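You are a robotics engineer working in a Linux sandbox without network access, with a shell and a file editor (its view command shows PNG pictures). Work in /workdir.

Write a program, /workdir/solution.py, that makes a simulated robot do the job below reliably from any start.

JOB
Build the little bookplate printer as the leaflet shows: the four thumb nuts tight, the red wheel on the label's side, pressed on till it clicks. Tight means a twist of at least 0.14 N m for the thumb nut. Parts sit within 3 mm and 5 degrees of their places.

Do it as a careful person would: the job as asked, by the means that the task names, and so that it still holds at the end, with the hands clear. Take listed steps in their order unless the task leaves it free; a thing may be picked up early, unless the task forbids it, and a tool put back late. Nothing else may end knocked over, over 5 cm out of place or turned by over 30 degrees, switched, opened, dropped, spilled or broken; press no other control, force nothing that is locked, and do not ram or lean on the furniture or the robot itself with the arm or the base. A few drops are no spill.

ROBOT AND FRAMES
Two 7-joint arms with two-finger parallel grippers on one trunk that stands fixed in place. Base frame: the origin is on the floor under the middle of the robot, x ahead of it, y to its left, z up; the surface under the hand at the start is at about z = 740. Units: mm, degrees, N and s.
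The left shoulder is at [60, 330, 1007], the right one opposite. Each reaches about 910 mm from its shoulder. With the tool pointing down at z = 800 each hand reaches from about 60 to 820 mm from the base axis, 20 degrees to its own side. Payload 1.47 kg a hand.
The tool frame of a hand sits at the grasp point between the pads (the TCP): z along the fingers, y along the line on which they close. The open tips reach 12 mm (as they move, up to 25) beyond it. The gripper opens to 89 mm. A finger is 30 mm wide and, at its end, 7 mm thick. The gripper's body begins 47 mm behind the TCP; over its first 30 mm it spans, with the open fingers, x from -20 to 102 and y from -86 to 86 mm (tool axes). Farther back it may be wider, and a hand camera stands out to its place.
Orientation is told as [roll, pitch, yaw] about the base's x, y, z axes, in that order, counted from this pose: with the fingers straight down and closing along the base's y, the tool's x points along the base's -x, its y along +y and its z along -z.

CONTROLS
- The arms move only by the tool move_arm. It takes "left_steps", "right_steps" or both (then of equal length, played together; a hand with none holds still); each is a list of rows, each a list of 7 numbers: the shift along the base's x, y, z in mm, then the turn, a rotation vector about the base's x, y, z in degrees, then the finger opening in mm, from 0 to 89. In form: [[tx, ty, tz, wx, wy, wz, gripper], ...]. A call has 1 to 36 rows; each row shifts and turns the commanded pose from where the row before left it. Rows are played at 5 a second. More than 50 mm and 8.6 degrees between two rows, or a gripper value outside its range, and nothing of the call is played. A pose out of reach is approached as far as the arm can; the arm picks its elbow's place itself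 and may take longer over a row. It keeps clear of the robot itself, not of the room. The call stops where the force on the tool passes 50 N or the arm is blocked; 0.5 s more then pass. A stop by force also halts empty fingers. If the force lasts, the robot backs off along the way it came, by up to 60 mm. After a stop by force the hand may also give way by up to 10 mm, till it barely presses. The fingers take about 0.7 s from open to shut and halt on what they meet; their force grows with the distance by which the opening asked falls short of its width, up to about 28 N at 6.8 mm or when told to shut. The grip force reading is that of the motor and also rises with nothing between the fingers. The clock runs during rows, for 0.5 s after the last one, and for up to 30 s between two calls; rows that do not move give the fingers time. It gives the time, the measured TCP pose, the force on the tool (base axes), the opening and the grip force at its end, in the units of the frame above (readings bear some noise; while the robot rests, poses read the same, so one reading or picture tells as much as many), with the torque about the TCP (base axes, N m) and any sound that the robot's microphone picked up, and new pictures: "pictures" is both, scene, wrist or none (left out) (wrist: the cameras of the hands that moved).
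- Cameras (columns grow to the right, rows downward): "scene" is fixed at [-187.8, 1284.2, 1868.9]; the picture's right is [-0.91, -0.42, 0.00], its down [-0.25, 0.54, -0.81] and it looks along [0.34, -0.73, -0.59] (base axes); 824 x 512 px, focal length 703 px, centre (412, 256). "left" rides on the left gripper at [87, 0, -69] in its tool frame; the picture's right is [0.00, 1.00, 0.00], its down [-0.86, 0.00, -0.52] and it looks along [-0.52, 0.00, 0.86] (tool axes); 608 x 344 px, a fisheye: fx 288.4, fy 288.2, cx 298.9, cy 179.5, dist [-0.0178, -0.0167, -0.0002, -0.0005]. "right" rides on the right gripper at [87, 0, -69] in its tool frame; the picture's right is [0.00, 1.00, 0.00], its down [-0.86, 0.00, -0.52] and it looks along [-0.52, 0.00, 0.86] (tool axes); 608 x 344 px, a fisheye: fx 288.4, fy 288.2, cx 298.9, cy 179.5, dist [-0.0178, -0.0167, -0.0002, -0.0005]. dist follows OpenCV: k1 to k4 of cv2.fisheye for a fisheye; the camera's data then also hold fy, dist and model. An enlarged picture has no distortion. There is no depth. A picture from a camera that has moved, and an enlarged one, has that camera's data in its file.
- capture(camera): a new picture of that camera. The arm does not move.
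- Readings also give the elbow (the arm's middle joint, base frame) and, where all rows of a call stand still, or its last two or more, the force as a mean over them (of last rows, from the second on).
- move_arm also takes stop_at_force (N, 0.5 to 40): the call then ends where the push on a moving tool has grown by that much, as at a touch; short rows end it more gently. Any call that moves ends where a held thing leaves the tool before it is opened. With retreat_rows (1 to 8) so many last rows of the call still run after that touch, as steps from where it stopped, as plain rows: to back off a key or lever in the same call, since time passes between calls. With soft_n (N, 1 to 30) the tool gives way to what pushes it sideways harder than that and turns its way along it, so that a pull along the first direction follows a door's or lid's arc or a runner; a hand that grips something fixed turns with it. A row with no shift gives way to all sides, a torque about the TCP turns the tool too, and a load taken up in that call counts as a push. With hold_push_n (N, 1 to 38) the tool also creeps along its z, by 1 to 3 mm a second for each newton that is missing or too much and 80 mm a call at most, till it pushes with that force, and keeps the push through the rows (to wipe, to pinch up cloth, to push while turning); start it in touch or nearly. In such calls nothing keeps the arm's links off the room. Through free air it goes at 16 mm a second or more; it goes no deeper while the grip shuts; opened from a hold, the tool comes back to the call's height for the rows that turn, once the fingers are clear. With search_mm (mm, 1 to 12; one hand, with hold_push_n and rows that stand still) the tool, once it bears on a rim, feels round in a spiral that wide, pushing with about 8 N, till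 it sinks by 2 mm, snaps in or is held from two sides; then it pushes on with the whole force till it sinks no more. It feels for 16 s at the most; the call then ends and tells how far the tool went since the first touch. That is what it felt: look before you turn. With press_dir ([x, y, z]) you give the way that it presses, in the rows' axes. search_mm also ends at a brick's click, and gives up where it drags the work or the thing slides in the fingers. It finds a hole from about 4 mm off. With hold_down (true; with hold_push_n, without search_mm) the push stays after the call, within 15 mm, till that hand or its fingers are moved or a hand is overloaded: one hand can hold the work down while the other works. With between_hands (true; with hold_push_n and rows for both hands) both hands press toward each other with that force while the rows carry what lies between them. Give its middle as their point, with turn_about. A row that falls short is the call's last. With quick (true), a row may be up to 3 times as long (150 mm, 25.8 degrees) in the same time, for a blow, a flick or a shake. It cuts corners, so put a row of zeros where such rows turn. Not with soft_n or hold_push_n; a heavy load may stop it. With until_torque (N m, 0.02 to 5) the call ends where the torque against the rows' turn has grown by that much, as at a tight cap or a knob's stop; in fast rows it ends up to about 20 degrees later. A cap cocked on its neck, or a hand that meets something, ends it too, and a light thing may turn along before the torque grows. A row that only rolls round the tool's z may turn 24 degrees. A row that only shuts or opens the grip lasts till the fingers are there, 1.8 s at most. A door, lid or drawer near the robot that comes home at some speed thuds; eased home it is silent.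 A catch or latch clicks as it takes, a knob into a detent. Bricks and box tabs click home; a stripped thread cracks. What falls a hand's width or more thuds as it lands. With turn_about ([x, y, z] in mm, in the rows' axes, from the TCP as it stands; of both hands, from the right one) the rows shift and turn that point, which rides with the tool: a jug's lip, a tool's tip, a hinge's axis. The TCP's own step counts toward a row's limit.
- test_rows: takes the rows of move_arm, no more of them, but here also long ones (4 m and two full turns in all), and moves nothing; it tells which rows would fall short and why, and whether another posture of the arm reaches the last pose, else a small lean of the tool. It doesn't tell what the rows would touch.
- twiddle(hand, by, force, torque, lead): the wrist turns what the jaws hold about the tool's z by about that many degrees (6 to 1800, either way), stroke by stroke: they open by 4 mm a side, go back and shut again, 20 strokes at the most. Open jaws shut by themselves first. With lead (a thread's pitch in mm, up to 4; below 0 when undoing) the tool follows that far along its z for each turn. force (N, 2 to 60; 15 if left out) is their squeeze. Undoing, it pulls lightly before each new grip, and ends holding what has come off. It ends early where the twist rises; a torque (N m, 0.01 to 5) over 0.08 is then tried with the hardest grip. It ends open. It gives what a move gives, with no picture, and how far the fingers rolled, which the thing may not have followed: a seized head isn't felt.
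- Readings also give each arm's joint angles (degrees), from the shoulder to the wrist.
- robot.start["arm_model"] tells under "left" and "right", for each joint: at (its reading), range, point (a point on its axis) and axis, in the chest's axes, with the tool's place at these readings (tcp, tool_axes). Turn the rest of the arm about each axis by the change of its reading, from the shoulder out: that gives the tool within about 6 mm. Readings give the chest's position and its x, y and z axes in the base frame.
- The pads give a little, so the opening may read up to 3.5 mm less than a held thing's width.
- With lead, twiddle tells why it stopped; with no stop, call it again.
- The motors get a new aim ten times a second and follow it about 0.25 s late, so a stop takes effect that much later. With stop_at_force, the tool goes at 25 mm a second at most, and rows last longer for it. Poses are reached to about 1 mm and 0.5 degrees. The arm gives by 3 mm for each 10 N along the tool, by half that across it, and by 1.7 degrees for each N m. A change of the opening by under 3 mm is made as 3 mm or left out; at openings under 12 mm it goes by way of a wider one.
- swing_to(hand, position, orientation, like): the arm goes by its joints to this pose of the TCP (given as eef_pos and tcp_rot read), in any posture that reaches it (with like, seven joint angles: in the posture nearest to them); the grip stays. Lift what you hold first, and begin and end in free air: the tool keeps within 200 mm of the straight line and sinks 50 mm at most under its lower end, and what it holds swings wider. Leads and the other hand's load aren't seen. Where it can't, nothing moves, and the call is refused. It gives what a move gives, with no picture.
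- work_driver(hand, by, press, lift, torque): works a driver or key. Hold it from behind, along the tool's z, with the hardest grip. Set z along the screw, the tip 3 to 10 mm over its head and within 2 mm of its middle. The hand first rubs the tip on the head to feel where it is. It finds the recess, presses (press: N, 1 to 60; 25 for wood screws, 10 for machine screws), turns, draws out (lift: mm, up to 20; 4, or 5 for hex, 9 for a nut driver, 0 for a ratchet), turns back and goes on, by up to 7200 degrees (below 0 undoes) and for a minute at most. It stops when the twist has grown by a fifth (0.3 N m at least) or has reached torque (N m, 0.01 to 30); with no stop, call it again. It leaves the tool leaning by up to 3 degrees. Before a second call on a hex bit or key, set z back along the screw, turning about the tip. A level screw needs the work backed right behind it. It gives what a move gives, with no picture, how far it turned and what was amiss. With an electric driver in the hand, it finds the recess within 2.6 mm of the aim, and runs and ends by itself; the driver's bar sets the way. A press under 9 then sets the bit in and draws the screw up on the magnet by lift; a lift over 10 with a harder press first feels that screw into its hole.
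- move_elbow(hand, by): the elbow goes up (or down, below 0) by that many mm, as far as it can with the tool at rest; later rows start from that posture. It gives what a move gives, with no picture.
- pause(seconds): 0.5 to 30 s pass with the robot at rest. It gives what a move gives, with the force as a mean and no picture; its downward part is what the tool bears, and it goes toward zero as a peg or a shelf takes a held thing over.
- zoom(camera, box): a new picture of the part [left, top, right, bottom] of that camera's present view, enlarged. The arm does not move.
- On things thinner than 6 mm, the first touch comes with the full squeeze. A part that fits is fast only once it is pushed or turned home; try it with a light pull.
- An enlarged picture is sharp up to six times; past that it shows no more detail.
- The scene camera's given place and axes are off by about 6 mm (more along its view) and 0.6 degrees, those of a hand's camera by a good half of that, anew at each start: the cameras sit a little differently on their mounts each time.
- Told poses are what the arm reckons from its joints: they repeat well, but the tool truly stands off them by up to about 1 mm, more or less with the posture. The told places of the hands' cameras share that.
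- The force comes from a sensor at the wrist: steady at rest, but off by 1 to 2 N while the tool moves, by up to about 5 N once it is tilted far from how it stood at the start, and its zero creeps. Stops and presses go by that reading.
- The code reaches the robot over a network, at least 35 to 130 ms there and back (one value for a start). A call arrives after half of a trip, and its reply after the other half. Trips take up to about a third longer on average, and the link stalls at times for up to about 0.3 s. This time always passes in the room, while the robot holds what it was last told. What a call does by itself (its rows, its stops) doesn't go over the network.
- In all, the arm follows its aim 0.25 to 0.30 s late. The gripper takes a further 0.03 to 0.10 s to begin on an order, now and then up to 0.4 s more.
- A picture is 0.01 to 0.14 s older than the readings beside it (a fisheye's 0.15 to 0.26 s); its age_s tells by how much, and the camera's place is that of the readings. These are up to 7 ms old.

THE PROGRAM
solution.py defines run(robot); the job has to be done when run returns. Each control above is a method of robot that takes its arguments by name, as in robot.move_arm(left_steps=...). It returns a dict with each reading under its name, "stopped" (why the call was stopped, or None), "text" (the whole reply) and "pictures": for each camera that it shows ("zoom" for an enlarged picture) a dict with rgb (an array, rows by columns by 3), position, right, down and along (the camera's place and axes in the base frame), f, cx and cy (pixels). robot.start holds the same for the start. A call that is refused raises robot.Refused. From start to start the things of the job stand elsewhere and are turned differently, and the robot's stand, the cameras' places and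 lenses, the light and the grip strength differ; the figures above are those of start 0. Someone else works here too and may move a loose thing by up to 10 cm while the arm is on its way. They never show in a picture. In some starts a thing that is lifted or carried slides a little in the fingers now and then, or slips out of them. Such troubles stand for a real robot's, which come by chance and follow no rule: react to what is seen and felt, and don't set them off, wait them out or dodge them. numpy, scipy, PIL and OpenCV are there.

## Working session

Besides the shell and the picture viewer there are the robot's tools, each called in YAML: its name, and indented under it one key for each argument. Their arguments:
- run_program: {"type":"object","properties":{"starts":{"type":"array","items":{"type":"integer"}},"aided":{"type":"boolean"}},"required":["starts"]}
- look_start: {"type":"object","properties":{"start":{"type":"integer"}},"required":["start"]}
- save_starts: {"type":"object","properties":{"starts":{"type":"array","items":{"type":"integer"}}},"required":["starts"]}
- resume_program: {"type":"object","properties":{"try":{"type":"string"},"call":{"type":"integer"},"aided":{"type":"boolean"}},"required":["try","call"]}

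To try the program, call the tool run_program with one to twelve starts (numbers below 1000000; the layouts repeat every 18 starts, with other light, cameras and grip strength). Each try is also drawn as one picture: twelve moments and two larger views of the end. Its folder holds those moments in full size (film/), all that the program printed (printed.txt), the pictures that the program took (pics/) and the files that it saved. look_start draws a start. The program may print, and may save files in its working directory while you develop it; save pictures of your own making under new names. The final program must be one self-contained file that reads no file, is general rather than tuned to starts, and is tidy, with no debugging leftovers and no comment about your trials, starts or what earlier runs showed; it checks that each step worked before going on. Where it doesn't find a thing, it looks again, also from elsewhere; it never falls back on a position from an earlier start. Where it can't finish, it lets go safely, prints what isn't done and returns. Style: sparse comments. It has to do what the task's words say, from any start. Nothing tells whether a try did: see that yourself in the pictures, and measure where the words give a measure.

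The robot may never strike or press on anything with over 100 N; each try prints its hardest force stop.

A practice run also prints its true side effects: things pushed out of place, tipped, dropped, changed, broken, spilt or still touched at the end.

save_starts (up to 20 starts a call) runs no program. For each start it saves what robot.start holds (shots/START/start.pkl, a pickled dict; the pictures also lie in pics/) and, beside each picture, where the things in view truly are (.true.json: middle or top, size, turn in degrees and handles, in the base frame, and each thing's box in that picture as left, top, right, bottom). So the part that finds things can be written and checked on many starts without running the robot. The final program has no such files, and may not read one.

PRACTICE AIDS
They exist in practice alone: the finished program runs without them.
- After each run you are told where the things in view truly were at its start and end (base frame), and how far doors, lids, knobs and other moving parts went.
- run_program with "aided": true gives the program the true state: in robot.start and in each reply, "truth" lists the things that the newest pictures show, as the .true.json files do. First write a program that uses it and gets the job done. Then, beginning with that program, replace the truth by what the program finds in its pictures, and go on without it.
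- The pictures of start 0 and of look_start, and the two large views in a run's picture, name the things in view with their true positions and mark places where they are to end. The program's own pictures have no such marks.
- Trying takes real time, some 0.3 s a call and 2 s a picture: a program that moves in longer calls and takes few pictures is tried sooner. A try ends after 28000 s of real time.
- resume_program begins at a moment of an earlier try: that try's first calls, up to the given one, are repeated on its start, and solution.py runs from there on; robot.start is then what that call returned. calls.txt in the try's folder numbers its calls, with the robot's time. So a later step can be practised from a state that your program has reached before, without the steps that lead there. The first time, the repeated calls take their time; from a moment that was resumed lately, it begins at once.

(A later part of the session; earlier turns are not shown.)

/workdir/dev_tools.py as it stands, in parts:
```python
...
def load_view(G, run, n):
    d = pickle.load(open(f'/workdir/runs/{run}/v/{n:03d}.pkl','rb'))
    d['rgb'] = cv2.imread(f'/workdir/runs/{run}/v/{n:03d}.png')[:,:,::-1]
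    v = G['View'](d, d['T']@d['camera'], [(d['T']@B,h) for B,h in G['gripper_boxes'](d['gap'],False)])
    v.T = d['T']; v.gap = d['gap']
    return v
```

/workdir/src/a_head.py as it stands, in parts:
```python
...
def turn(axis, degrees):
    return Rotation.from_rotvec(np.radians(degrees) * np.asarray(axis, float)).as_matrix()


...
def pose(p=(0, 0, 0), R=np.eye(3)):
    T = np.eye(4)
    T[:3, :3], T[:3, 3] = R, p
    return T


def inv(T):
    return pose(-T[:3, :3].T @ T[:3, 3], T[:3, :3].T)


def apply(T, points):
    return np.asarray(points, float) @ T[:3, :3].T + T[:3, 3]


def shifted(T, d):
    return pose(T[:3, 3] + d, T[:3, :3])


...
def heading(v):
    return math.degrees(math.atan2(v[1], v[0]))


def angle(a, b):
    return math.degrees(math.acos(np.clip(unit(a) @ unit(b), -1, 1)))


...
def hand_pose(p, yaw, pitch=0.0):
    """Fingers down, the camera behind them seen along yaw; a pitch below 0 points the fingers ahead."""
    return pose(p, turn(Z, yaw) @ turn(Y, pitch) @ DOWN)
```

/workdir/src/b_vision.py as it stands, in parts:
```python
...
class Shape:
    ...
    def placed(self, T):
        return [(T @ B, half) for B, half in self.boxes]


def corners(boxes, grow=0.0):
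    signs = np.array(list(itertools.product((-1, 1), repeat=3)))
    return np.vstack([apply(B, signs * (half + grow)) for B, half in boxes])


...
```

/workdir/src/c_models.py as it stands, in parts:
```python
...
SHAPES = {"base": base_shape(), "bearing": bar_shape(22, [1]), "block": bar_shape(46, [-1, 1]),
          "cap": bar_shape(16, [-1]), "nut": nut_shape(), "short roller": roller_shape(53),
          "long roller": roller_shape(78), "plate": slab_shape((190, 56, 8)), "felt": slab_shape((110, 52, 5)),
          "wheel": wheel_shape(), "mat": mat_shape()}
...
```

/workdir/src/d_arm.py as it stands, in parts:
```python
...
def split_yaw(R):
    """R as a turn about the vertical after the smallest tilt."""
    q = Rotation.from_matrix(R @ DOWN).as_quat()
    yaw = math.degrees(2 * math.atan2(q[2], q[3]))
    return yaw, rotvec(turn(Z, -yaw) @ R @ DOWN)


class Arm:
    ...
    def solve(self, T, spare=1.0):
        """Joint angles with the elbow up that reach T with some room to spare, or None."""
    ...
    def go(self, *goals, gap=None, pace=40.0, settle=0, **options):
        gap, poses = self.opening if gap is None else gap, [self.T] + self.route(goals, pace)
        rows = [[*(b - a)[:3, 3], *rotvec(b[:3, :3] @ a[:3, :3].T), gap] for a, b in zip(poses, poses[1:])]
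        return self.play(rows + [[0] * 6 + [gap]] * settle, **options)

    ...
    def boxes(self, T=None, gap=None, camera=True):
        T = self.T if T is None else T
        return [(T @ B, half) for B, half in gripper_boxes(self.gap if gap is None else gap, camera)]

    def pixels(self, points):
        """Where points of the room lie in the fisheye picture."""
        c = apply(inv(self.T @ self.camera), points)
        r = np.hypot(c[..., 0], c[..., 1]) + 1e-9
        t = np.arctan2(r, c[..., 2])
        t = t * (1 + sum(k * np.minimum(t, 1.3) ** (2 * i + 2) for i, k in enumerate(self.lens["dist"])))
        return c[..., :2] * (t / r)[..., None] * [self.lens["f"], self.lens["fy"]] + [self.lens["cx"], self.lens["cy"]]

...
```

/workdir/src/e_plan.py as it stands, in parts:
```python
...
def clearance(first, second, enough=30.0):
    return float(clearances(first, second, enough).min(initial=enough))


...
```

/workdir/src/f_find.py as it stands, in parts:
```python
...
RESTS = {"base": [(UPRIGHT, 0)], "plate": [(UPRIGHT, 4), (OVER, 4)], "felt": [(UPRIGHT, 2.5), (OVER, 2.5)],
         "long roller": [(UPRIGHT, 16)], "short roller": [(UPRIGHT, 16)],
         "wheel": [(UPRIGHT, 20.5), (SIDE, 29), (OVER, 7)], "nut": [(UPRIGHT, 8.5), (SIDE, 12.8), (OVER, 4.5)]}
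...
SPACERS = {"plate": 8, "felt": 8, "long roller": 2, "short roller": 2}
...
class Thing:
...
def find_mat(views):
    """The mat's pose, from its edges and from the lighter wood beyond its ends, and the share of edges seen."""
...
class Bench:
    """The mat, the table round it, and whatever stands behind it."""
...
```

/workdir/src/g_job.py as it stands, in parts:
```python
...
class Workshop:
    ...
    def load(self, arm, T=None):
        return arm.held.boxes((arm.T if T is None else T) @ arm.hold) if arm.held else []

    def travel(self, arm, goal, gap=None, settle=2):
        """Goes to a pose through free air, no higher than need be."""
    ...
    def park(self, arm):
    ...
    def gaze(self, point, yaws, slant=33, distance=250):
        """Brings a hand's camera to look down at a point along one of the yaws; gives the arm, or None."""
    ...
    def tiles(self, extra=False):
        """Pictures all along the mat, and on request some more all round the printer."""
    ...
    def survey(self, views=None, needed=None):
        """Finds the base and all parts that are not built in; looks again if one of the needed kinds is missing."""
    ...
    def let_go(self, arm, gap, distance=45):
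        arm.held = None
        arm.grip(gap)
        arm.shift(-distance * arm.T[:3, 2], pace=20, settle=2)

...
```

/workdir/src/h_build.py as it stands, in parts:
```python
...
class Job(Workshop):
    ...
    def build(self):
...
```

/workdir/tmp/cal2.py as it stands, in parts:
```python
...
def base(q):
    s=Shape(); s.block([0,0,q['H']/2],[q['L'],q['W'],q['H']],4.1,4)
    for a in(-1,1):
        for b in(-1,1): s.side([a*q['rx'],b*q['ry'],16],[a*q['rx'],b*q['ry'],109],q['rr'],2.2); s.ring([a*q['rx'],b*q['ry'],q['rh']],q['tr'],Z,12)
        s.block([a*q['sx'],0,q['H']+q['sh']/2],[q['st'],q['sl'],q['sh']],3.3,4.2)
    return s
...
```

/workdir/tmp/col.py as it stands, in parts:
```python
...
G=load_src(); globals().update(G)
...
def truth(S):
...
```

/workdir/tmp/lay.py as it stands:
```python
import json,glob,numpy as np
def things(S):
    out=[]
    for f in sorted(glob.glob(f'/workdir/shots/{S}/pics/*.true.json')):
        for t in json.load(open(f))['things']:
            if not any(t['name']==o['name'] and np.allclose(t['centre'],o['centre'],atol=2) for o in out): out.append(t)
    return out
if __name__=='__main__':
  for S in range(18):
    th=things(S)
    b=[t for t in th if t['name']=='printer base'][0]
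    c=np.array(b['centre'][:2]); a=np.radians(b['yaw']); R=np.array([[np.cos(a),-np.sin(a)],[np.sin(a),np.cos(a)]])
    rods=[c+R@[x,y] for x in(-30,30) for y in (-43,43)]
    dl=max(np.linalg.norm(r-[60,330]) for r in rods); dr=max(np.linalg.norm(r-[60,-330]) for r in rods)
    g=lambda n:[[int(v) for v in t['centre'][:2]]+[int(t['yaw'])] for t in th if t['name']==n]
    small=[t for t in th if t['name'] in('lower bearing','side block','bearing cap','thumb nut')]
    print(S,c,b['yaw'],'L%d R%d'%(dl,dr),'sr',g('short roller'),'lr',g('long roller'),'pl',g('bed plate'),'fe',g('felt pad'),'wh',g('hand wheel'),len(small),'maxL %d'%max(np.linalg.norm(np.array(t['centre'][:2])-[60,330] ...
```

```bash
cd /workdir && cat src/h_build.py dev_log.py dev_tools.py
```

```text
# ---------------------------------------------------------------- the leaflet's steps

STEPS = [("bearing", [pose((0, y, 25)) for y in (43, -43)]),
         ("short roller", [pose((0, 0, 35.7), turn(Z, -90))]),
         ("block", [pose((0, y, 59)) for y in (43, -43)]),
         ("plate", [pose((0, 0, 56))]),
         ("felt", [pose((0, 0, 62.5))]),
         ("long roller", [pose((0, 0, 81.5), turn(Z, -90))]),
         ("cap", [pose((0, y, 90)) for y in (43, -43)]),
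         ("nut", [pose((x, y, 106.5)) for x, y in (RODS[0], RODS[3], RODS[1], RODS[2])]),
         ("wheel", [pose((0, -83, 81.5), turn(X, 90))])]
# How far above its place a part is let go, because the hand has no room further down.
LET_GO = {"bearing": 17.0, "cap": 11.0, "plate": 4.0, "felt": 4.0}
TIGHT, PITCH = 0.25, 1.5


def turns(kind):
    """The turns of a part that leave it as it was."""
    if kind in ROUND:
        return [turn(Z, a) for a in range(0, 360, 15)]
    if kind.endswith("roller"):
        return [turn(Z, b) @ turn(X, a) for b in ((0, 180) if kind == "short roller" else (0,)) for a in range(-45, 46, 15)]
    return [turn(Z, b) @ turn(X, a) for a in ((0,) if kind in ("bearing", "cap") else (0, 180)) for b in (0, 180)]


def stroke(T):
    """The poses that the hand takes while it screws a nut down."""
    return [shifted(T, 25 * Z)] + [pose(T[:3, 3], turn(Z, -a) @ T[:3, :3]) for a in range(20, 141, 20)]


class Job(Workshop):
    def begin(self):
        views = []
        for arm in self.arms:
            arm.go(hand_pose((400, 250 * arm.side, 1090), 0), gap=89, settle=1)
            arm.calibrate()
            views.append(arm.view([(x, 250 * arm.side + y, TABLE) for x in (270, 780) for y in (-300, 300)]))
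        self.bench = Bench(find_mat(views)[0], views)
        for _ in range(3):
            tiles, rough = views + self.tiles(), self.bench.mat
            mat, share = find_mat(tiles)
            self.bench = Bench(mat, tiles)
            if share > 0.4 and np.abs(mat - rough).max() < 60:
                break
        else:
            raise Trouble("the mat was not found")
        self.survey(tiles)
        for thing in self.loose:
            if thing.kind in SPACERS and thing.T[2, 3] > self.bench.top + RESTS[thing.kind][0][1] + 1:
                self.spacers += thing.boxes(shifted(thing.T, -8 * Z))

    def find_label(self):
        """Turns the base's frame so that the label faces its -y."""
        near = self.base @ pose(R=turn(Z, 0 if self.base[0, 1] > 0 else 180))
        for offsets in ((0, 20, -20, 40, -40), (35, 50), (-35, -50)):
            arm = self.gaze(apply(near, (0, -45, 7)), [heading(near[:3, 1]) + a for a in offsets], 45, 290)
            if arm:
                self.base = near
                view, redness = self.look_at_base(arm), []
                for xs in (np.arange(-40, 41, 2), np.r_[-96:-54:2, 56:98:2]):
                    points = apply(self.base, [(x, -58, z) for x in xs for z in (5.5, 7, 8.5)])
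                    points = points[~hidden(points, view.eye, self.things()[1:] + view.blockers, 1) & view.inside(view.project(points))]
                    colours = view.sample(view.smooth, view.project(points)) if len(points) > 20 else np.full((1, 3), np.nan)
                    redness.append(np.median(np.log(colours[:, 0] / colours[:, 1])))
                log("label", redness)  #dev
                if np.isfinite(redness).all():
                    self.base = self.base @ pose(R=turn(Z, 0 if redness[0] - redness[1] > 0.17 else 180))
                    return
        raise Trouble("the label's side could not be told")

    def within_reach(self, base):
        """Whether a hand can screw at each rod, and the wheel's side has room."""
        tools = [[(arm, hand_pose(apply(base, (x, y, z)), 80 * arm.side)) for arm in self.arms] for x, y in RODS for z in (125, 155)]
        rods = all(any(arm.solve(T, 1.15) is not None for arm, T in options) for options in tools)
        return rods and clearance([(base @ pose((0, -110, 80)), np.array([30, 20, 5]))], self.bench.behind) > 22

    def draw_near(self):
        """Walks the empty base towards the robot by its two supports, if it stands too far back."""
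        if self.within_reach(self.base):
            return
        start, inward = self.base, -self.bench.mat[:3, 0]
        square = heading(inward) + (90 if start[:3, 1] @ inward < 0 else -90)
        targets = [pose(start[:3, 3] + d * inward, turn(Z, square)) for d in range(44, -1, -2)]
        target = next((T for T in targets if clearance(SHAPES["base"].placed(T), self.spacers) > 20), targets[-1])
        swept = [(T, half + 10) for T, half in SHAPES["base"].placed(target)[:1]]
        for _ in range(6):
            blocking = [thing for thing in self.loose if thing.kind not in SPACERS and clearance(thing.boxes(), swept) < 0]
            if blocking:
                self.move_aside(blocking[0], RESTS[blocking[0].kind], swept)
        for _ in range(6):
            sideways = self.base[:3, 1]
            wanted = [(apply(target, (x, 0, 0)) - apply(self.base, (x, 0, 0))) @ sideways for x in (-68, 68)]
            log("draw", wanted)  #dev
            if np.abs(wanted).max() < 4:
                break
            pulls = np.linalg.solve([[1, 0.4], [0.4, 1]], wanted)
            end = int(np.abs(pulls).argmax())
            self.pull_support(end, float(np.clip(pulls[end], -30, 30)))

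    def pull_support(self, end, distance):
        sign, self.memo = 2 * end - 1, {}
        pivot = self.base @ pose((-160 * sign, 0, 0))
        motion = pivot @ pose(R=turn(Z, sign * math.degrees(distance / 228))) @ inv(pivot)
        options = [(grasp.cost + taking[0], arm, grasp, taking[1]) for grasp in SUPPORTS[end] for arm in self.arms
                   for taking in [self.fits(arm, self.base @ grasp.G, 68, self.room(), upward)] if taking]
        if not options:
            raise Trouble("the base is out of reach")
        _, arm, grasp, gap = min(options, key=lambda option: option[0])
        self.use(arm)
        self.travel(arm, back(self.base @ grasp.G, 70), gap)
        self.look_at_base(arm)
        self.reach(arm, self.base @ grasp.G, gap)
        arm.grip(55)
        slack = math.copysign(3, distance) * self.base[:3, 1]
        arm.go(shifted(motion @ arm.T, slack), pace=4, stop_at_force=38)
        arm.shift(-slack)
        self.let_go(arm, gap, 80)
        self.base = motion @ self.base
        self.look_at_base(arm, 6)

    def move_aside(self, thing, rests, keep_free=(), then=None):
        """Lays a thing down elsewhere; with then, only in a pose from which that gives a plan. False if there is none."""
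        room, plans, self.memo = self.room(thing), [], {}
        for poses in self.layings(thing, rests, keep_free):
            for T in poses:
                alike = [T @ pose(R=R) for R in turns(thing.kind)[::2 if thing.kind in ROUND else 1]]
                plan = self.plan(thing, alike, upward, room, true=False)
                onward = plan and (then(Thing(thing.kind, T), room) if then else plan)
                if onward:
                    plans.append(plan._replace(cost=plan.cost + 0.5 * onward.cost))
            if len(plans) >= 6:
                break
        if not plans:
            return False
        plan = min(plans, key=lambda plan: plan.cost)
        log("aside", thing.kind, thing.T[:3, 3], "->", plan.goal[:3, 3], plan.goal[:3, 2], "%.1f" % plan.cost, plan.arm.name, plan.grasp.width, (thing.T @ plan.grasp.G)[:3, 2], (plan.goal @ plan.grasp.G)[:3, 2])  #dev
        if self.pick(plan):
            self.lay_down(plan.arm, plan.goal, plan.last_gap)
        return True

    def fetch(self, kind, place):
        """Gets a part into a hand in a grasp that suits its place, turning it over on the mat first if need be."""
        lift, way = LET_GO.get(kind, 0.0), self.way(kind)
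        for _ in range(8):
            goals = [shifted(self.base @ place @ pose(R=R), lift * Z) for R in turns(kind)]
            onward, plans = lambda thing, room: self.plan(thing, goals, way, room), []
            parts = sorted((thing for thing in self.loose if thing.kind == kind), key=lambda thing: not self.on_printer(thing.T))
            parts = parts[:1] if parts and self.on_printer(parts[0].T) else parts
            for thing in parts:
                self.memo = {}
                plans += filter(None, [onward(thing, self.room(thing))])
            plan = min(plans, key=lambda plan: plan.cost, default=None)
            log("plan", kind, plan and ("%.1f" % plan.cost, plan.thing.T[:3, 3], plan.arm.name, plan.grasp.G[:3, 3], plan.grasp.G[:3, 2], plan[5:], round(split_yaw((plan.goal @ plan.grasp.G)[:3, :3])[0])))  #dev
            if plan:
                if self.pick(plan):
                    return plan.arm, inv(self.base) @ shifted(plan.goal, -lift * Z), plan.last_gap
            elif not any(self.move_aside(thing, rests, then=then) for rests, then in
                         ((RESTS[kind][:2], onward), (RESTS[kind][1:3], None), (RESTS[kind], None)) for thing in parts):
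                break
        raise Trouble(f"no {kind} could be taken up")

    def way(self, kind):
        if kind == "wheel":
            return lambda T: [shifted(T, d * self.base[:3, 1]) for d in (-26, -13, 3)]
        return stroke if kind == "nut" else clear_of_rods

    def install(self, kind, place):
        arm, place, gap = self.fetch(kind, place)
        out = place[:3, 2] if kind == "wheel" else Z
        hover = 26 if kind == "wheel" else ROD_TOP + 12 - corners(SHAPES[kind].placed(place))[:, 2].min()
        tool = lambda distance: self.base @ shifted(place, distance * out) @ inv(arm.hold)
        self.travel(arm, tool(hover))
        for attempt in range(3):
            self.look_at_base(arm)
            self.look_in_hand(arm)
            if clearance(arm.boxes(tool(LET_GO.get(kind, 0) + 2)), self.room()) < -2 or arm.solve(tool(0), 0.5) is None:
                raise Trouble(f"the {kind} has slid too far in the fingers")
            arm.go(tool(hover - 5), settle=1)
            if {"nut": self.screw, "wheel": self.press_on}.get(kind, self.lower)(arm, tool):
                break
            arm.shift(np.linalg.norm(tool(hover)[:3, 3] - arm.at) * self.base[:3, :3] @ out, pace=10, stop_at_force=22, settle=2)
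        else:
            raise Trouble(f"the {kind} does not go in")
        self.let_go(arm, gap, max(50, self.bench.top + ROD_TOP + 55 - arm.at[2]))
        self.check(arm, kind, place)

    def lower(self, arm, tool):
        """Lowers a part to where it is let go; a bar that bears on the rods feels for them."""
        kind = arm.held.kind
        goal = tool(LET_GO.get(kind, -1.0))
        stopped = arm.go(goal, pace=5, stop_at_force=7)
        for _ in range(3):
            high = arm.at[2] - goal[2, 3]
            log("lower", kind, stopped, "%.1f" % high)  #dev
            if high < 3.5 or kind not in BARS:
                break
            arm.press(6, search_mm=2)
            if arm.at[2] - goal[2, 3] > 1:
                stopped = arm.shift((goal[2, 3] - arm.at[2]) * Z, pace=5, stop_at_force=7)
        return arm.at[2] - goal[2, 3] < 3.5

    def screw(self, arm, tool):
        arm.go(tool(-1), pace=4, stop_at_force=4)
        log("nut touch", (arm.T - tool(0))[:3, 3])  #dev
        if arm.at[2] - tool(0)[2, 3] > 11.5:
            arm.press(4, search_mm=2)
        if arm.at[2] - tool(0)[2, 3] > 11.5:
            return False
        arm.held = None
        self.tighten(arm, tool(0)[2, 3])
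        return True

    def tighten(self, arm, level):
        for _ in range(7):
            reply = arm.read(self.robot.twiddle(hand=arm.name, by=1080, force=15, torque=TIGHT, lead=PITCH))
            arm.opening = arm.gap
            log("twiddled", "%.1f" % (arm.at[2] - level))  #dev
            if reply["stopped"]:
                break
        if "twist" not in (reply["stopped"] or "") or arm.at[2] - level > 3:
            raise Trouble("a nut did not come tight")

    def press_on(self, arm, tool):
        inward = self.base[:3, 1]
        left = lambda: (tool(0)[:3, 3] - arm.at) @ inward
        arm.go(tool(0), pace=4, stop_at_force=6)
        log("wheel touch", left(), (arm.T - tool(0))[:3, 3])  #dev
        if left() > 8:
            arm.press(8, inward, search_mm=3)
        for force in (14, 19, 22, 25):
            if left() > 8:
                return False
            arm.press(force, inward, 6)
            log("wheel push", force, left(), (arm.T - tool(0))[:3, 3])  #dev
            if "snap" in arm.reply["text"] or "click" in arm.reply["text"]:
                arm.shift(-3 * inward)
                return True
        return False

    def check(self, arm, kind, place):
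        """Counts a part as built in if a picture shows it in its place."""
        self.look_at_base(arm)
        expected, shape = self.base @ place, SHAPES[kind]
        view = arm.view(corners(shape.placed(expected), 15))
        T, share = track(view, shape, expected, (3, 3, 0, 0, 0, 1.5), (5, 5, 0.1, 0.05, 0.05, 4), self.printer())
        error = (inv(self.base) @ T - place)[:3, 3]
        log("check", kind, error, rotvec(T[:3, :3] @ expected[:3, :3].T), "%.2f" % share)  #dev
        if share < 0.45 or np.abs(error).max() > (2.0 if kind in ("plate", "felt") else 4.0):
            raise Trouble(f"the {kind} is not in its place")
        self.built.append((kind, place))

    def build(self):
        self.begin()
        self.insist(self.find_label, "base")
        self.insist(self.draw_near, "base")
        for kind, places in STEPS:
            for _ in places:
                log("=====", kind)  #dev
                self.insist(lambda: self.step(kind, places), kind)
                save_state(self, kind.replace(" ", "_") + str([k for k, _ in self.built].count(kind)))  #dev

    def step(self, kind, places):
        free = [P for P in places if all(np.linalg.norm((P - B)[:3, 3]) > 1 for k, B in self.built if k == kind)]
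        self.install(kind, free[0])

    def insist(self, action, kind, tries=8):
        """Does an action; after trouble the hands are freed and the bench is looked over again."""
        for attempt in range(tries):
            try:
                if attempt:
                    self.survey(needed=[kind])
                return action()
            except Trouble as trouble:
                print("trouble:", trouble)
                log("TROUBLE", trouble)  #dev
                for arm in self.arms:
                    self.make_safe(arm)
        raise Trouble(f"gave up on the {kind}")


def run(robot):
    job = Job(robot)
    try:
        job.build()
        print("The printer is built.")
    except Trouble as trouble:
        done = [kind for kind, _ in job.built]
        print("Stopped:", trouble, "- not done:", ", ".join(kind for kind, places in STEPS if done.count(kind) < len(places)))
    for arm in job.arms if job.bench else ():
        job.park(arm)


# ---- development logging
import pickle as _pickle, os as _os
np.set_printoptions(precision=2, suppress=True, linewidth=170)
_LOG = open("log.txt", "w", buffering=1)
_N = [0]
def log(*a):
    print(*a, file=_LOG)
def truth_of(robot, name):
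    tr = robot.start["truth"]; things = tr["things"] if isinstance(tr, dict) else tr
    return [t for t in things if t["name"] == name]
_view = Arm.view
def _logged_view(self, points):
    z = self.zoom(points); _N[0] += 1
    v = View(z, self.T @ self.camera, self.boxes(camera=False)); v.number = _N[0]
    _os.makedirs("v", exist_ok=True)
    cv2.imwrite("v/%03d.png" % _N[0], z["rgb"][:, :, ::-1])
    _pickle.dump(dict(f=z["f"], cx=z["cx"], cy=z["cy"], T=self.T, camera=self.camera, gap=self.gap, hand=self.name), open("v/%03d.pkl" % _N[0], "wb"))
    log("  view", _N[0], self.name, self.at, round(self.gap, 1))
    return v
Arm.view = _logged_view
_read = Arm.read
def _logged_read(self, reply):
    r = _read(self, reply)
    extra = [l for l in reply["text"].split("\n") if not l.startswith(("left", "right", "chest", "clock"))]
    y, t = split_yaw(self.T[:3, :3])
    log("   ", reply["clock"], self.name[0], self.at, "yaw %.1f" % y, t[:2], "F", self.force, "M", self.moment, "gap", self.gap, "q", self.joints.round().astype(int), " | ".join(extra)[:260])
    return r
Arm.read = _logged_read
def save_state(job, tag):
    d = {k: v for k, v in job.__dict__.items() if k not in ("robot", "memo", "arms", "loose", "bench")}
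    d["arms"] = [{k: v for k, v in a.__dict__.items() if k not in ("robot", "reply", "held")} for a in job.arms]
    d["loose"] = [(t.kind, t.T, t.flat) for t in job.loose]
    d["bench"] = job.bench.__dict__
    _pickle.dump(d, open("state_%s.pkl" % tag, "wb"))
    log("STATE", tag, "clock", max(a.reply["clock"] for a in job.arms))
def load_state(robot, path, offline=False):
    d = _pickle.load(open(path, "rb"))
    job = Job.__new__(Job); job.__dict__.update(d); job.robot, job.memo, job.arms = robot, {}, []
    for x in d["arms"]:
        a = Arm.__new__(Arm); a.__dict__.update(x); a.robot, a.held = robot, None; job.arms.append(a)
    job.bench = Bench.__new__(Bench); job.bench.__dict__.update(d["bench"])
    job.loose = [Thing(*t) for t in d["loose"]]
    if not offline:
        r = robot.pause(seconds=0.5)
        for a in job.arms: a.read(r)
    return job
import pickle, glob, json, sys, os
def load_src(*names):
    g = {}
    for f in sorted(glob.glob('/workdir/src/*.py')):
        if not names or os.path.basename(f)[0] in names:
            exec(compile(open(f).read(), f, 'exec'), g)
    return g
import numpy as np, cv2
from scipy.spatial.transform import Rotation as Rot
def load_shot(path):
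    z, st, hand = pickle.load(open(path,'rb'))
    T = np.eye(4); T[:3,:3] = Rot.from_euler('xyz', st[hand+'_tcp_rot'], degrees=True).as_matrix()@np.diag([-1,1,-1.]); T[:3,3]=st[hand+'_eef_pos']
    C = np.eye(4); C[:3,:3] = Rot.from_matrix(np.stack([z['right'],z['down'],z['along']],1)).as_matrix(); C[:3,3]=z['position']
    return z, T, C, st[hand+'_finger_gap']
def draw(view, items, gamma=0.7, scale=1):
    im = np.clip(255*(view.rgb[:,:,::-1]/255.)**gamma,0,255).astype(np.uint8).copy()
    if scale!=1: im=cv2.resize(im,None,fx=scale,fy=scale,interpolation=cv2.INTER_CUBIC)
    for shape,T in items:
        p,uv,n,tags = view.edges(shape,T)
        if not len(p): continue
        o,s = view.search(uv,n,2.5)
        for q,oo,ss in zip(uv,o,s):
            q=(q+0.5)*scale-0.5
            cv2.circle(im,(int(q[0]*16),int(q[1]*16)),14,(0,255,0) if abs(oo)<1.5 and ss>0.027 else (0,0,255),-1,cv2.LINE_AA,4)
    return im
def load_view(G, run, n):
    d = pickle.load(open(f'/workdir/runs/{run}/v/{n:03d}.pkl','rb'))
    d['rgb'] = cv2.imread(f'/workdir/runs/{run}/v/{n:03d}.png')[:,:,::-1]
    v = G['View'](d, d['T']@d['camera'], [(d['T']@B,h) for B,h in G['gripper_boxes'](d['gap'],False)])
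    v.T = d['T']; v.gap = d['gap']
    return v
```

```bash
cd /workdir && cat tmp/aided.py; sed -n 1,40p tmp/col.py; cat tmp/t_find.py; ls tmp runs; python3 tmp/lay.py | head -80
```

```text
NAMES = {"lower bearing": "bearing", "side block": "block", "bearing cap": "cap", "thumb nut": "nut", "short roller": "short roller",
         "long roller": "long roller", "bed plate": "plate", "felt pad": "felt", "hand wheel": "wheel"}
def aided_survey(job):
    tr = job.robot.start["truth"]; things = tr["things"] if isinstance(tr, dict) else tr
    job.loose = []
    for t in things:
        c = np.array(t["centre"], float)
        if t["name"] == "printer base":
            job.base = pose([*c[:2], t["foot_top_z"][0]], turn(Z, t["yaw"]))
            continue
        k = NAMES[t["name"]]
        if any(o.kind == k and np.linalg.norm(o.T[:2, 3] - c[:2]) < 15 for o in job.loose): continue
        T = pose(c, turn(Z, t["yaw"]))
        if k == "nut": T[2, 3] += 2
        if k == "wheel": T[2, 3] += 6.5
        if k == "short roller": T = pose(c, turn(Z, 180)); origin = c[:2] - [15, -240]
        if k == "long roller": T = pose(c + [12.5, 0, 0], turn(Z, 180))
        job.loose.append(Thing(k, T))
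    x, y = origin; z = job.base[2, 3]
    job.fixed = [span((x - 227, y - 530, z - 60), (x + 215, y + 540, z - 9)), span((x - 197, y - 420, z - 30), (x + 83, y + 430, z)),
                 (pose((x + 92 + 0.35 * 150 + 10, y - 50, z + 150), turn(Y, 19.3)), np.array([10, 210, 160.0])),
                 span((x + 77, y + 220, z - 9), (x + 220, y + 500, z + 85))]
    log([(t.kind, t.T[:3, 3]) for t in job.loose])
import sys; sys.path[:0]=['/workdir','/workdir/tmp']
from dev_tools import *
from lay import things
G=load_src(); globals().update(G)
NAMES = {"lower bearing": "bearing", "side block": "block", "bearing cap": "cap", "thumb nut": "nut", "short roller": "short roller",
         "long roller": "long roller", "bed plate": "plate", "felt pad": "felt", "hand wheel": "wheel","printer base":"base"}
def truth(S):
    out=[]
    for t in things(S%18):
        c=np.array(t['centre'],float); k=NAMES[t['name']]; T=pose(c,turn(Z,t['yaw']))
        if k=='base': T[2,3]=749
        if k == "nut": T[2, 3] += 2
        if k == "wheel": T[2, 3] += 6.5
        if k == "short roller": T = pose(c, turn(Z, 180)); o = c[:2] - [15, -240]
        if k == "long roller": T = pose(c + [12.5, 0, 0], turn(Z, 180))
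        out.append((k,T,0 if 'roller' in k else t['tilt']))
    return out,o
if __name__=='__main__':
  import collections
  pts=collections.defaultdict(list)
  for S in (18,20,22,26,30,31):
    th,o=truth(S)
    for n in range(1,10):
        v=load_view(G,f'019_start{S}',n)
        L=np.log(v.rgb.astype(np.float32)+4)
        def mask(boxes,grow):
            m=np.zeros(L.shape[:2],np.uint8)
            for b in boxes:
                c=corners([b],grow)
                if ((c-v.eye)@v.R)[:,2].min()<5: continue
                cv2.fillConvexPoly(m,cv2.convexHull(v.project(c).astype(np.int32)),1)
            return m>0
        allm=mask([b for k,T,_ in th for b in SHAPES[k].placed(T)]+v.blockers,4)
        hand=mask(v.blockers,4)
        mat=mask([span((o[0]-192,o[1]-415,748),(o[0]+70,o[1]+425,749))],0)
        if (mat&~allm).sum()<5000: continue
        ref=np.median(L[mat&~allm],0)
        if n in(3,7): print(S,n,np.exp(ref).round())
        F=L-ref; F=np.stack([F.mean(2),F[...,0]-F[...,1],F[...,1]-F[...,2]],2)
        pts['mat'].append(F[mat&~allm][::20])
import sys,time; sys.path[:0]=['/workdir','/workdir/tmp']
from col import *
np.set_printoptions(precision=1,suppress=True)
V='-v' in sys.argv
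G['log']=lambda *a: print(*a,end=' ' if not V else '\n') if V or a[0]=='behind' else None
COUNT={"base":1,"plate":1,"felt":1,"long roller":1,"short roller":1,"wheel":1,"block":2,"bearing":2,"cap":2,"nut":4}
for S in [int(a) for a in sys.argv[1:] if a.isdigit()]:
    th,o=truth(S); vs=[load_view(G,f'020_start{S}',n) for n in range(1,13)]
    t=time.time(); mat,sh=find_mat(vs,749.); print('mat',mat[:2,3]-o,round(sh,2),end=' ')
    s=Search(vs,Bench(mat,vs)); out=[]; found=[]
    for k,n in COUNT.items():
        for i in range(n):
            T,sh,flat=s.find(k); s.add(k,T); found.append((SHAPES[k],T))
            U,tilt=min([(U,tl) for kk,U,tl in th if kk==k],key=lambda u:np.linalg.norm(u[0][:3,3]-T[:3,3]))
            e=np.linalg.norm((U-T)[:3,3]); tl=angle(T[:3,2],Z) if 'roller' not in k else 0
            if k in('block','plate','felt'): tl=min(tl,180-tl)
            ya=angle(T[:3,0],U[:3,0]); ya=0 if k in('nut','wheel') or tilt>3 else ya if k=='long roller' else min(ya,180-ya)
            bad=e>3.2 or abs(tl-tilt)>5 or ya>3
            out.append(('%s %.2f'%(k[:4],sh) if bad or tilt>1 or sh<.6 else '')+(' **e%.1f tilt %.0f/%.0f yaw %.0f**'%(e,tl,tilt,ya) if bad else ' (%.0f/%.0f)'%(tl,tilt) if tilt>1 else ''))
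    print(S,'%.0fs'%(time.time()-t),'; '.join(filter(None,out)),flush=True)
    if V: cv2.imwrite('tmp/a.png',np.vstack([np.hstack([draw(vs[n],found) for n in r]) for r in ((3,5,6),(7,8,10))]))
runs:
002_start0
003_start0
004_start0
004_start2
004_start9
005_start14
006_start0
007_start0
007_start3
007_start4
008_start1
009_start1
010_start3
011_start1
012_start1
013_start1
014_start19
015_start1
016_start21
016_start37
017_start37
018_start37
019_start18
019_start20
019_start22
019_start26
019_start30
019_start31
020_start36
020_start38
020_start40
020_start43
020_start44
020_start45
020_start46
020_start47
020_start48
020_start49
020_start50
020_start53

tmp:
a.png
aided.py
all_find.sh
b.png
c3.py
c4.py
cal.pkl
cal1.py
cal2.py
col.py
env.py
exp1.py
exp2.py
exp3.py
exp4.py
exp5.py
exp6.py
exp7.py
exp8.py
geo.py
grid.py
lay.py
lay2.py
leaf0.png
leaf1.png
m_a.png
m_b.png
m_c.png
mont.py
o1.txt
o2.txt
t_find.py
t_mat.py
t_ortho.py
t_tint.py
0 [535. -60.] -90.0 L666 R598 sr [[550, -300, -90]] lr [[537, -225, -90]] pl [[395, -320, -90]] fe [[388, -60, -90]] wh [[600, -422, 67]] 10 maxL 537
1 [535. -60.] -90.0 L666 R598 sr [[550, -300, -90]] lr [[537, -225, -90]] pl [[395, -320, -90]] fe [[388, -60, -90]] wh [[565, -457, 32]] 10 maxL 563
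2 [609. -57.] 105.0 L722 R661 sr [[650, -300, -90]] lr [[637, -225, -90]] pl [[495, -320, -90]] fe [[488, -60, -90]] wh [[626, -445, -92]] 10 maxL 650
3 [485. -10.] -90.0 L596 R584 sr [[500, -250, -90]] lr [[487, -175, -90]] pl [[345, -270, -90]] fe [[338, -10, -90]] wh [[505, -375, -112]] 10 maxL 491
4 [480.  73.] -90.0 L544 R633 sr [[495, -167, -90]] lr [[482, -92, -90]] pl [[340, -186, -90]] fe [[333, 74, -90]] wh [[536, -267, 16]] 10 maxL 482
5 [635.  40.] -90.0 L695 R736 sr [[650, -200, -90]] lr [[637, -125, -90]] pl [[495, -220, -90]] fe [[488, 40, -90]] wh [[583, -310, -99]] 10 maxL 633
6 [546. -89.] -90.0 L693 R594 sr [[600, -302, -90]] lr [[587, -227, -90]] pl [[445, -323, -90]] fe [[437, -63, -90]] wh [[591, -466, 118]] 10 maxL 610
7 [585. -60.] -90.0 L706 R642 sr [[600, -300, -90]] lr [[587, -225, -90]] pl [[445, -320, -90]] fe [[438, -60, -90]] wh [[526, -432, -156]] 10 maxL 610
8 [502.  28.] -83.0 L587 R621 sr [[546, -196, -90]] lr [[534, -121, -90]] pl [[391, -215, -90]] fe [[385, 45, -90]] wh [[477, -360, 47]] 10 maxL 535
9 [490. -35.] 89.0 L616 R573 sr [[500, -250, -90]] lr [[487, -175, -90]] pl [[345, -270, -90]] fe [[338, -10, -90]] wh [[527, -431, 133]] 10 maxL 483
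10 [582. 129.] -90.0 L610 R747 sr [[597, -111, -90]] lr [[585, -36, -90]] pl [[442, -131, -90]] fe [[435, 129, -90]] wh [[647, -217, 157]] 10 maxL 571
11 [585. -10.] -90.0 L677 R667 sr [[600, -250, -90]] lr [[587, -175, -90]] pl [[445, -270, -90]] fe [[438, -10, -90]] wh [[602, -422, 92]] 10 maxL 541
12 [685.  40.] -90.0 L740 R778 sr [[700, -200, -90]] lr [[687, -125, -90]] pl [[545, -220, -90]] fe [[538, 40, -90]] wh [[713, -263, -168]] 10 maxL 681
13 [585.  90.] -90.0 L628 R724 sr [[600, -150, -90]] lr [[587, -75, -90]] pl [[445, -170, -90]] fe [[438, 90, -90]] wh [[665, -228, 53]] 10 maxL 568
14 [585.  40.] -90.0 L651 R694 sr [[600, -200, -90]] lr [[587, -125, -90]] pl [[445, -220, -90]] fe [[438, 40, -90]] wh [[617, -382, 163]] 10 maxL 584
15 [685. -60.] -90.0 L789 R732 sr [[700, -300, -90]] lr [[687, -225, -90]] pl [[545, -320, -90]] fe [[538, -60, -90]] wh [[663, -399, -44]] 10 maxL 705
16 [635.  90.] -90.0 L674 R764 sr [[650, -150, -90]] lr [[637, -75, -90]] pl [[495, -170, -90]] fe [[488, 90, -90]] wh [[600, -269, 57]] 10 maxL 642
17 [635.  90.] -90.0 L674 R764 sr [[650, -150, -90]] lr [[637, -75, -90]] pl [[495, -170, -90]] fe [[488, 90, -90]] wh [[685, -308, 84]] 10 maxL 628
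```

```bash
cd /workdir && cat > tmp/cache_find.py <<'E'
import sys,time; sys.path[:0]=['/workdir','/workdir/tmp']
from col import *
import pickle
np.set_printoptions(precision=1,suppress=True)
G['log']=lambda *a: None
class R: pass
for S in [int(a) for a in sys.argv[1:]]:
    r=R(); r.start=pickle.load(open(f'shots/{S%18}/start.pkl','rb'))
    job=Job(r); vs=[load_view(G,f'020_start{S}',n) for n in range(1,13)]
    mat,sh=find_mat(vs); job.bench=Bench(mat,vs); t=time.time()
    job.survey(vs)
    pickle.dump(dict(bench=job.bench.__dict__,base=job.base,loose=[(t.kind,t.T,t.flat) for t in job.loose]),open(f'tmp/found{S%18}.pkl','wb'))
    print(S,S%18,round(sh,2),len(job.loose),[(t.kind,t.T[:3,2].round(2)) for t in job.loose if not t.flat or abs(t.T[2,2])<.9],'%.0fs'%(time.time()-t),flush=True)
E
(OMP_NUM_THREADS=1 python3 tmp/cache_find.py 36 38 40 43 44 45 > tmp/o1.txt 2>&1 & OMP_NUM_THREADS=1 python3 tmp/cache_find.py 46 47 48 49 50 53 > tmp/o2.txt 2>&1; wait); cat tmp/o1.txt tmp/o2.txt
```

```text
36 0 0.69 15 [('cap', array([ 0.,  1., -0.])), ('nut', array([-0.7,  0. ,  0.7]))] 16s
38 2 0.71 15 [('cap', array([-0. ,  0.2,  1. ])), ('cap', array([0. , 0.2, 1. ])), ('nut', array([-0.7,  0.1,  0.7]))] 14s
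40 4 0.69 15 [('nut', array([-0.7,  0. ,  0.7]))] 16s
43 7 0.71 15 [('cap', array([-1. ,  0.1, -0. ]))] 18s
44 8 0.59 15 [('short roller', array([-0.1, -0. ,  1. ])), ('nut', array([-0.7,  0. ,  0.7])), ('nut', array([-1. , -0.1, -0. ]))] 16s
45 9 0.71 15 [] 17s
46 10 0.7 15 [('nut', array([-0.8,  0. ,  0.7]))] 16s
47 11 0.79 15 [('nut', array([-1. ,  0.1, -0. ]))] 16s
48 12 0.64 15 [('cap', array([0. , 0.2, 1. ]))] 18s
49 13 0.57 15 [('bearing', array([-0.3,  0. ,  1. ])), ('nut', array([-0. ,  0.3,  0.9])), ('nut', array([0.1, 0.1, 1. ]))] 18s
50 14 0.58 15 [('nut', array([-0.7, -0.1,  0.7]))] 17s
53 17 0.63 15 [('nut', array([-0.3,  0. ,  0.9]))] 17s
```

```bash
cd /workdir && cat > tmp/mock.py <<'E'
"""Kinematic dry run of the whole job: planning, travel and clearances only."""
import sys,time; sys.path[:0]=['/workdir','/workdir/tmp']
from col import *
import pickle,os,traceback
np.set_printoptions(precision=1,suppress=True,linewidth=170)
V='-v' in sys.argv
def lg(*a):
    if V or a[0] in ('aside','TROUBLE','draw') : print('   ',*a,flush=True)
G['log']=lg; G['save_state']=lambda *a:None
class R:
    class Refused(Exception): pass
clock=[0]; JOB=[None]; warned={}
def warn(key,txt):
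    if key not in warned: warned[key]=1; print('  !!',txt,flush=True)
def play(self,rows,**o):
    job=JOB[0]
    for row in rows:
        assert np.linalg.norm(row[:3])<=50.01 and np.linalg.norm(row[3:6])<=8.6 and 0<=row[6]<=89,row
        self.T=pose(self.T[:3,3]+row[:3],turn(np.array(row[3:6],float),1)@self.T[:3,:3]); self.opening=row[6]
        self.gap=max(row[6],self.stopw) if self.stopw else row[6]
        clock[0]+=max(0.2,np.linalg.norm(row[:3])/25 if 'stop_at_force' in o else 0)
        q=self.solve(self.T,0)
        if q is None: warn((job.now,'reach'),f'{job.now}: unreachable {self.name} {self.at} yaw {split_yaw(self.T[:3,:3])[0]:.0f} tilt {angle(self.T[:3,2],-Z):.0f} in {sys._getframe(2).f_code.co_name}')
        else: self.joints=q
        if job.bench and any(row[:6]):
            room=job.room(job.target); c=clearance(self.boxes(),room)
            if c<0 and sys._getframe(2).f_code.co_name not in('pull_support',): warn((job.now,'hit'),f'{job.now}: hand hit {c:.1f} {self.name} {self.at} in {sys._getframe(2).f_code.co_name}')
            if self.held and sys._getframe(2).f_code.co_name=='travel':
                c=clearance(job.load(self),room)
                if c<1: warn((job.now,'load'),f'{job.now}: load hit {c:.1f} {self.name} {self.at}')
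            other=job.arms[1-job.arms.index(self)]
            if clearance(self.boxes(),other.boxes())<25: warn((job.now,'arms'),f'{job.now}: arms near {self.at} {other.at}')
    clock[0]+=0.6
    return False
def grip(self,gap):
    job=JOB[0]
    self.stopw=gap+8 if gap<self.gap-5 else 0
    play(self,[[0]*6+[gap]]*2)
def swing(self,T): self.T=T; self.joints=self.solve(T); clock[0]+=4; print('    swing')
Arm.play=play; Arm.grip=grip; Arm.swing=swing; Arm.stopw=0
class Mock(Job):
    target=None; now='start'
    def look_at(self,arm,thing): self.target=thing; clock[0]+=1
    def look_in_hand(self,arm): clock[0]+=1
    def look_at_base(self,arm,spread=4):
        clock[0]+=1
        uv=arm.pixels(corners(SHAPES['base'].placed(self.base)[:1])); ins=((uv>0)&(uv<[608,344])).all(1).mean()
        if ins<.5: warn((self.now,'basevis'),f'{self.now}: base corners in view {ins}')
    def check(self,arm,kind,place):
        self.look_at_base(arm)
        uv=arm.pixels(corners(SHAPES[kind].placed(self.base@place))); ins=((uv>0)&(uv<[608,344])).all(1).mean()
        if ins<.9: warn((self.now,'partvis'),f'{self.now}: part in view {ins}')
        self.built.append((kind,place))
    def survey(self,views=None,needed=None): raise SystemExit
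    def screw(self,arm,tool): arm.go(tool(0),pace=4); arm.held=None; clock[0]+=120; return True
    def press_on(self,arm,tool): arm.go(tool(0),pace=4); return True
    def lay_down(self,arm,goal,gap):
        thing=arm.held
        self.travel(arm, shifted(goal, 25 * Z) @ inv(arm.hold)); arm.go(goal@inv(arm.hold)); self.let_go(arm,gap); self.loose.append(Thing(thing.kind,goal))
    def find_label(self):
        near = self.base @ pose(R=turn(Z, 0 if self.base[0, 1] > 0 else 180))
        arm = self.gaze(apply(near, (0, -45, 7)), [heading(near[:3, 1]) + a for a in (0,20,-20,40,-40)], 45, 290)
        if not arm: print('  !! no gaze')
        self.base=self.base@pose(R=turn(Z,0 if self.base[:3,1]@self.true[:3,1]>0 else 180))
    def step(self,kind,places):
        self.now=kind+str([k for k,_ in self.built].count(kind)); t=time.time(); super().step(kind,places); self.times.append((self.now,round(time.time()-t,1)))
    def begin(self):
        for arm in self.arms: arm.go(hand_pose((400, 250 * arm.side, 1090), 0), gap=89, settle=1)
        S=self.S; th,o=truth(S); self.true=[T for k,T,_ in th if k=='base'][0]
        self.bench=Bench.__new__(Bench)
        if os.path.exists(f'tmp/found{S}.pkl'):
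            d=pickle.load(open(f'tmp/found{S}.pkl','rb')); self.bench.__dict__.update(d['bench']); self.base=d['base']; self.loose=[Thing(*t) for t in d['loose']]
        else:
            d=pickle.load(open(f'tmp/found0.pkl','rb'))['bench']; sh=np.append(o-truth(0)[1],0)
            for k in ('table','solid','behind'): d[k]=[(shifted(B,sh),h) for B,h in d[k]]
            d['mat']=shifted(d['mat'],sh); self.bench.__dict__.update(d); self.base=self.true
            for k,T,_ in th:
                if k!='base' and not any(t.kind==k and np.linalg.norm((t.T-T)[:2,3])<15 for t in self.loose): self.loose.append(Thing(k,T))
        Arm.view=lambda *a:None; self.tiles()
        for thing in self.loose:
            if thing.kind in SPACERS and thing.T[2, 3] > self.bench.top + RESTS[thing.kind][0][1] + 1:
                self.spacers += thing.boxes(shifted(thing.T, -8 * Z))
    def insist(self,action,kind,tries=1):
        return action()
for S in [int(a) for a in sys.argv[1:] if a.isdigit()]:
    r=R(); r.start=pickle.load(open(f'shots/{S}/start.pkl','rb'))
    job=JOB[0]=Mock(r); job.S=S; job.times=[]; warned.clear(); clock[0]=0; t=time.time(); print('== layout',S,flush=True)
    try: job.build(); [job.park(a) for a in job.arms]
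    except Trouble as e: print('  FAILED at',job.now,e)
    except Exception: traceback.print_exc()
    print('  sim %.0f s, compute %.0f s'%(clock[0],time.time()-t),[x for x in job.times if x[1]>6],flush=True)
E
OMP_NUM_THREADS=1 timeout 500 python3 tmp/mock.py 1 -v 2>&1 | cut -c1-200 | head -120
```

```text
== layout 1
    travel right [ 330. -480. 1060.] cost 0 top 1090
    travel left [ 430.  -110.2 1003.4] cost 0 top 1090
    travel left [ 530.     9.8 1003.4] cost 0 top 1003
    travel left [ 430.   129.8 1003.4] cost 0 top 1003
    travel left [ 530.   249.8 1003.4] cost 0 top 1003
    travel left [ 429.9  369.8 1003.4] cost 0 top 1003
    travel left [ 330.  480. 1060.] cost 0 top 1060
    travel right [ 432.1  -10.6 1003.2] cost 0 top 1060
    travel right [ 532.1 -130.6 1003.2] cost 0 top 1003
    travel right [ 432.1 -250.6 1003.2] cost 0 top 1003
    travel right [ 532.1 -370.6 1003.2] cost 0 top 1003
    travel right [ 432.1 -490.6 1003.2] cost 0 top 1003
    travel right [385.  -58.8 914.1] cost 0 top 1003
    ===== bearing
    plan bearing ('5.4', array([375.,  49., 760.]), 'left', array([-0. ,  0. , 27.7]), array([ 0.,  0., -1.]), (30, 30), 90)
    travel right [ 330. -480. 1060.] cost 0 top 1060
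    travel left [375.   49.  857.7] cost 0 top 1060
    travel left [578.  -60.  911.7] cost 4 top 916
    lower bearing False 0.0
    ===== bearing
    plan bearing ('8.6', array([585., 125., 760.]), 'left', array([-0. ,  0. , 27.7]), array([ 0.,  0., -1.]), (30, 30), 90)
    travel left [585.  125.  857.7] cost 0 top 916
    travel left [492.  -60.  911.7] cost 4 top 916
    lower bearing False 0.0
    ===== short roller
    plan short roller ('2.5', array([ 550., -300.,  767.]), 'right', array([ 0. ,  0. , 15.7]), array([ 0.,  0., -1.]), (46, 46), 180)
    travel left [ 330.  480. 1060.] cost 0 top 1060
    travel right [ 550.  -300.   852.7] cost 0 top 1060
    travel right [535.  -60.  903.4] cost 7 top 911
    lower short roller False 0.0
    ===== block
    plan block ('2.4', array([460.,  91., 772.]), 'left', array([ 0. ,  0. , 35.2]), array([ 0.,  0., -1.]), (30, 30), 90)
    travel right [ 330. -480. 1060.] cost 0 top 1060
    travel left [460.   91.  877.2] cost 0 top 1060
    travel left [578.  -60.  931.2] cost 4 top 935
    lower block False 0.0
    ===== block
    plan block ('6.9', array([575., 285., 772.]), 'left', array([ 6.5,  0. , 34.3]), array([-0.3,  0. , -1. ]), (30, 30), 90)
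    travel left [550.7 280.7 874. ] cost 0 top 916
    travel left [492.  -53.5 930.3] cost 4 top 934
  !! block1: load hit -0.9 left [568.6 283.9 834.3]
    lower block False 0.0
    ===== plate
    plan plate ('8.1', array([ 395., -320.,  761.]), 'right', array([-59. ,   0. ,  18.9]), array([ 0.,  0., -1.]), (70, 70), -90)
    travel left [ 330.  480. 1060.] cost 0 top 1060
    travel right [ 395.  -261.   849.9] cost 0 top 1060
    travel right [535.   -1.  895.9] cost 2 top 898
    lower plate False 0.0
    ===== felt
    plan felt ('7.7', array([388., -60., 759.]), 'left', array([59. ,  0. , 17.3]), array([ 0.,  0., -1.]), (66, 66), 90)
    travel right [ 330. -480. 1060.] cost 0 top 1060
    travel left [ 388.  -119.   846.3] cost 0 top 1060
    travel left [ 535.  -119.   892.8] cost 2 top 894
    lower felt False 0.0
    ===== long roller
    plan long roller ('4.8', array([ 549.5, -225. ,  767. ]), 'right', array([ 0. ,  0. , 15.7]), array([ 0.,  0., -1.]), (40, 46), 180)
    travel left [ 330.  480. 1060.] cost 0 top 1060
    travel right [ 549.5 -225.   852.7] cost 0 top 1060
    travel right [535.  -60.  903.4] cost 7 top 911
    lower long roller False 0.0
    ===== cap
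    plan cap ('4.8', array([466., 204., 757.]), 'left', array([ 0. ,  0. , 22.2]), array([ 0.,  0., -1.]), (30, 30), 90)
    travel right [ 330. -480. 1060.] cost 0 top 1060
    travel left [466.  204.  849.2] cost 0 top 1060
    travel left [578.  -60.  903.2] cost 4 top 907
    lower cap False 0.0
    ===== cap
    plan cap ('11.0', array([371., 360., 757.]), 'left', array([-7.2,  0. , 23.8]), array([ 0.3,  0. , -1. ]), (30, 30), 90)
    travel left [380.9 336.7 848.4] cost 0 top 922
    travel left [492.  -67.2 904.8] cost 4 top 909
    lower cap False 0.0
    ===== nut
    plan nut ('2.8', array([428., 326., 757.]), 'left', array([ 0. ,  0. , 20.1]), array([ 0.,  0., -1.]), (39.5, 39.5), 150)
    travel left [428.  326.  847.1] cost 0 top 922
    travel left [578.  -30.  897.6] cost 8 top 905
    ===== nut
    plan nut ('2.9', array([494., 341., 757.]), 'left', array([ 0. ,  0. , 20.1]), array([ 0.,  0., -1.]), (39.5, 39.5), 135)
    travel left [494.  341.  847.1] cost 0 top 926
    travel left [492.  -90.  897.6] cost 8 top 905
    ===== nut
    plan nut ('3.3', array([532., 202., 757.]), 'left', array([ 0. ,  0. , 20.1]), array([ 0.,  0., -1.]), (39.5, 39.5), 150)
    travel left [532.  202.  847.1] cost 0 top 926
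    travel left [578.  -90.  897.6] cost 8 top 905
    ===== nut
    plan nut None
    aside nut [593. 210. 757.] -> [510.9 199.6 757.5] [0. 0. 1.] 20.3 right 25.5 [ 0.3  0.  -1. ] [ 0.   0.3 -1. ]
    travel left [ 330.  480. 1060.] cost 0 top 1060
    travel right [568.4 210.  848.9] cost 0 top 1060
    travel right [510.9 193.1 806.7] cost 65 top 809
    plan nut ('2.8', array([510.9, 199.6, 757.5]), 'left', array([ 0. ,  0. , 20.1]), array([ 0.,  0., -1.]), (39.5, 39.5), 150)
    travel right [ 330. -480. 1060.] cost 0 top 1060
    travel left [510.9 199.6 847.6] cost 0 top 1060
    travel left [492.  -30.  897.6] cost 8 top 906
    ===== wheel
    plan wheel ('16.9', array([ 565. , -457. ,  769.5]), 'right', array([0. , 9.2, 9.2]), array([-0. , -0.7, -0.7]), (72, 72), -6)
    travel left [ 330.  480. 1060.] cost 0 top 1060
    travel right [ 565.  -398.3  828.2] cost 0 top 1060
    travel right [416.8 -62.4 839.4] cost 30 top 839
    travel right [ 330. -480. 1060.] cost 0 top 1060
  sim 961 s, compute 14 s []
```

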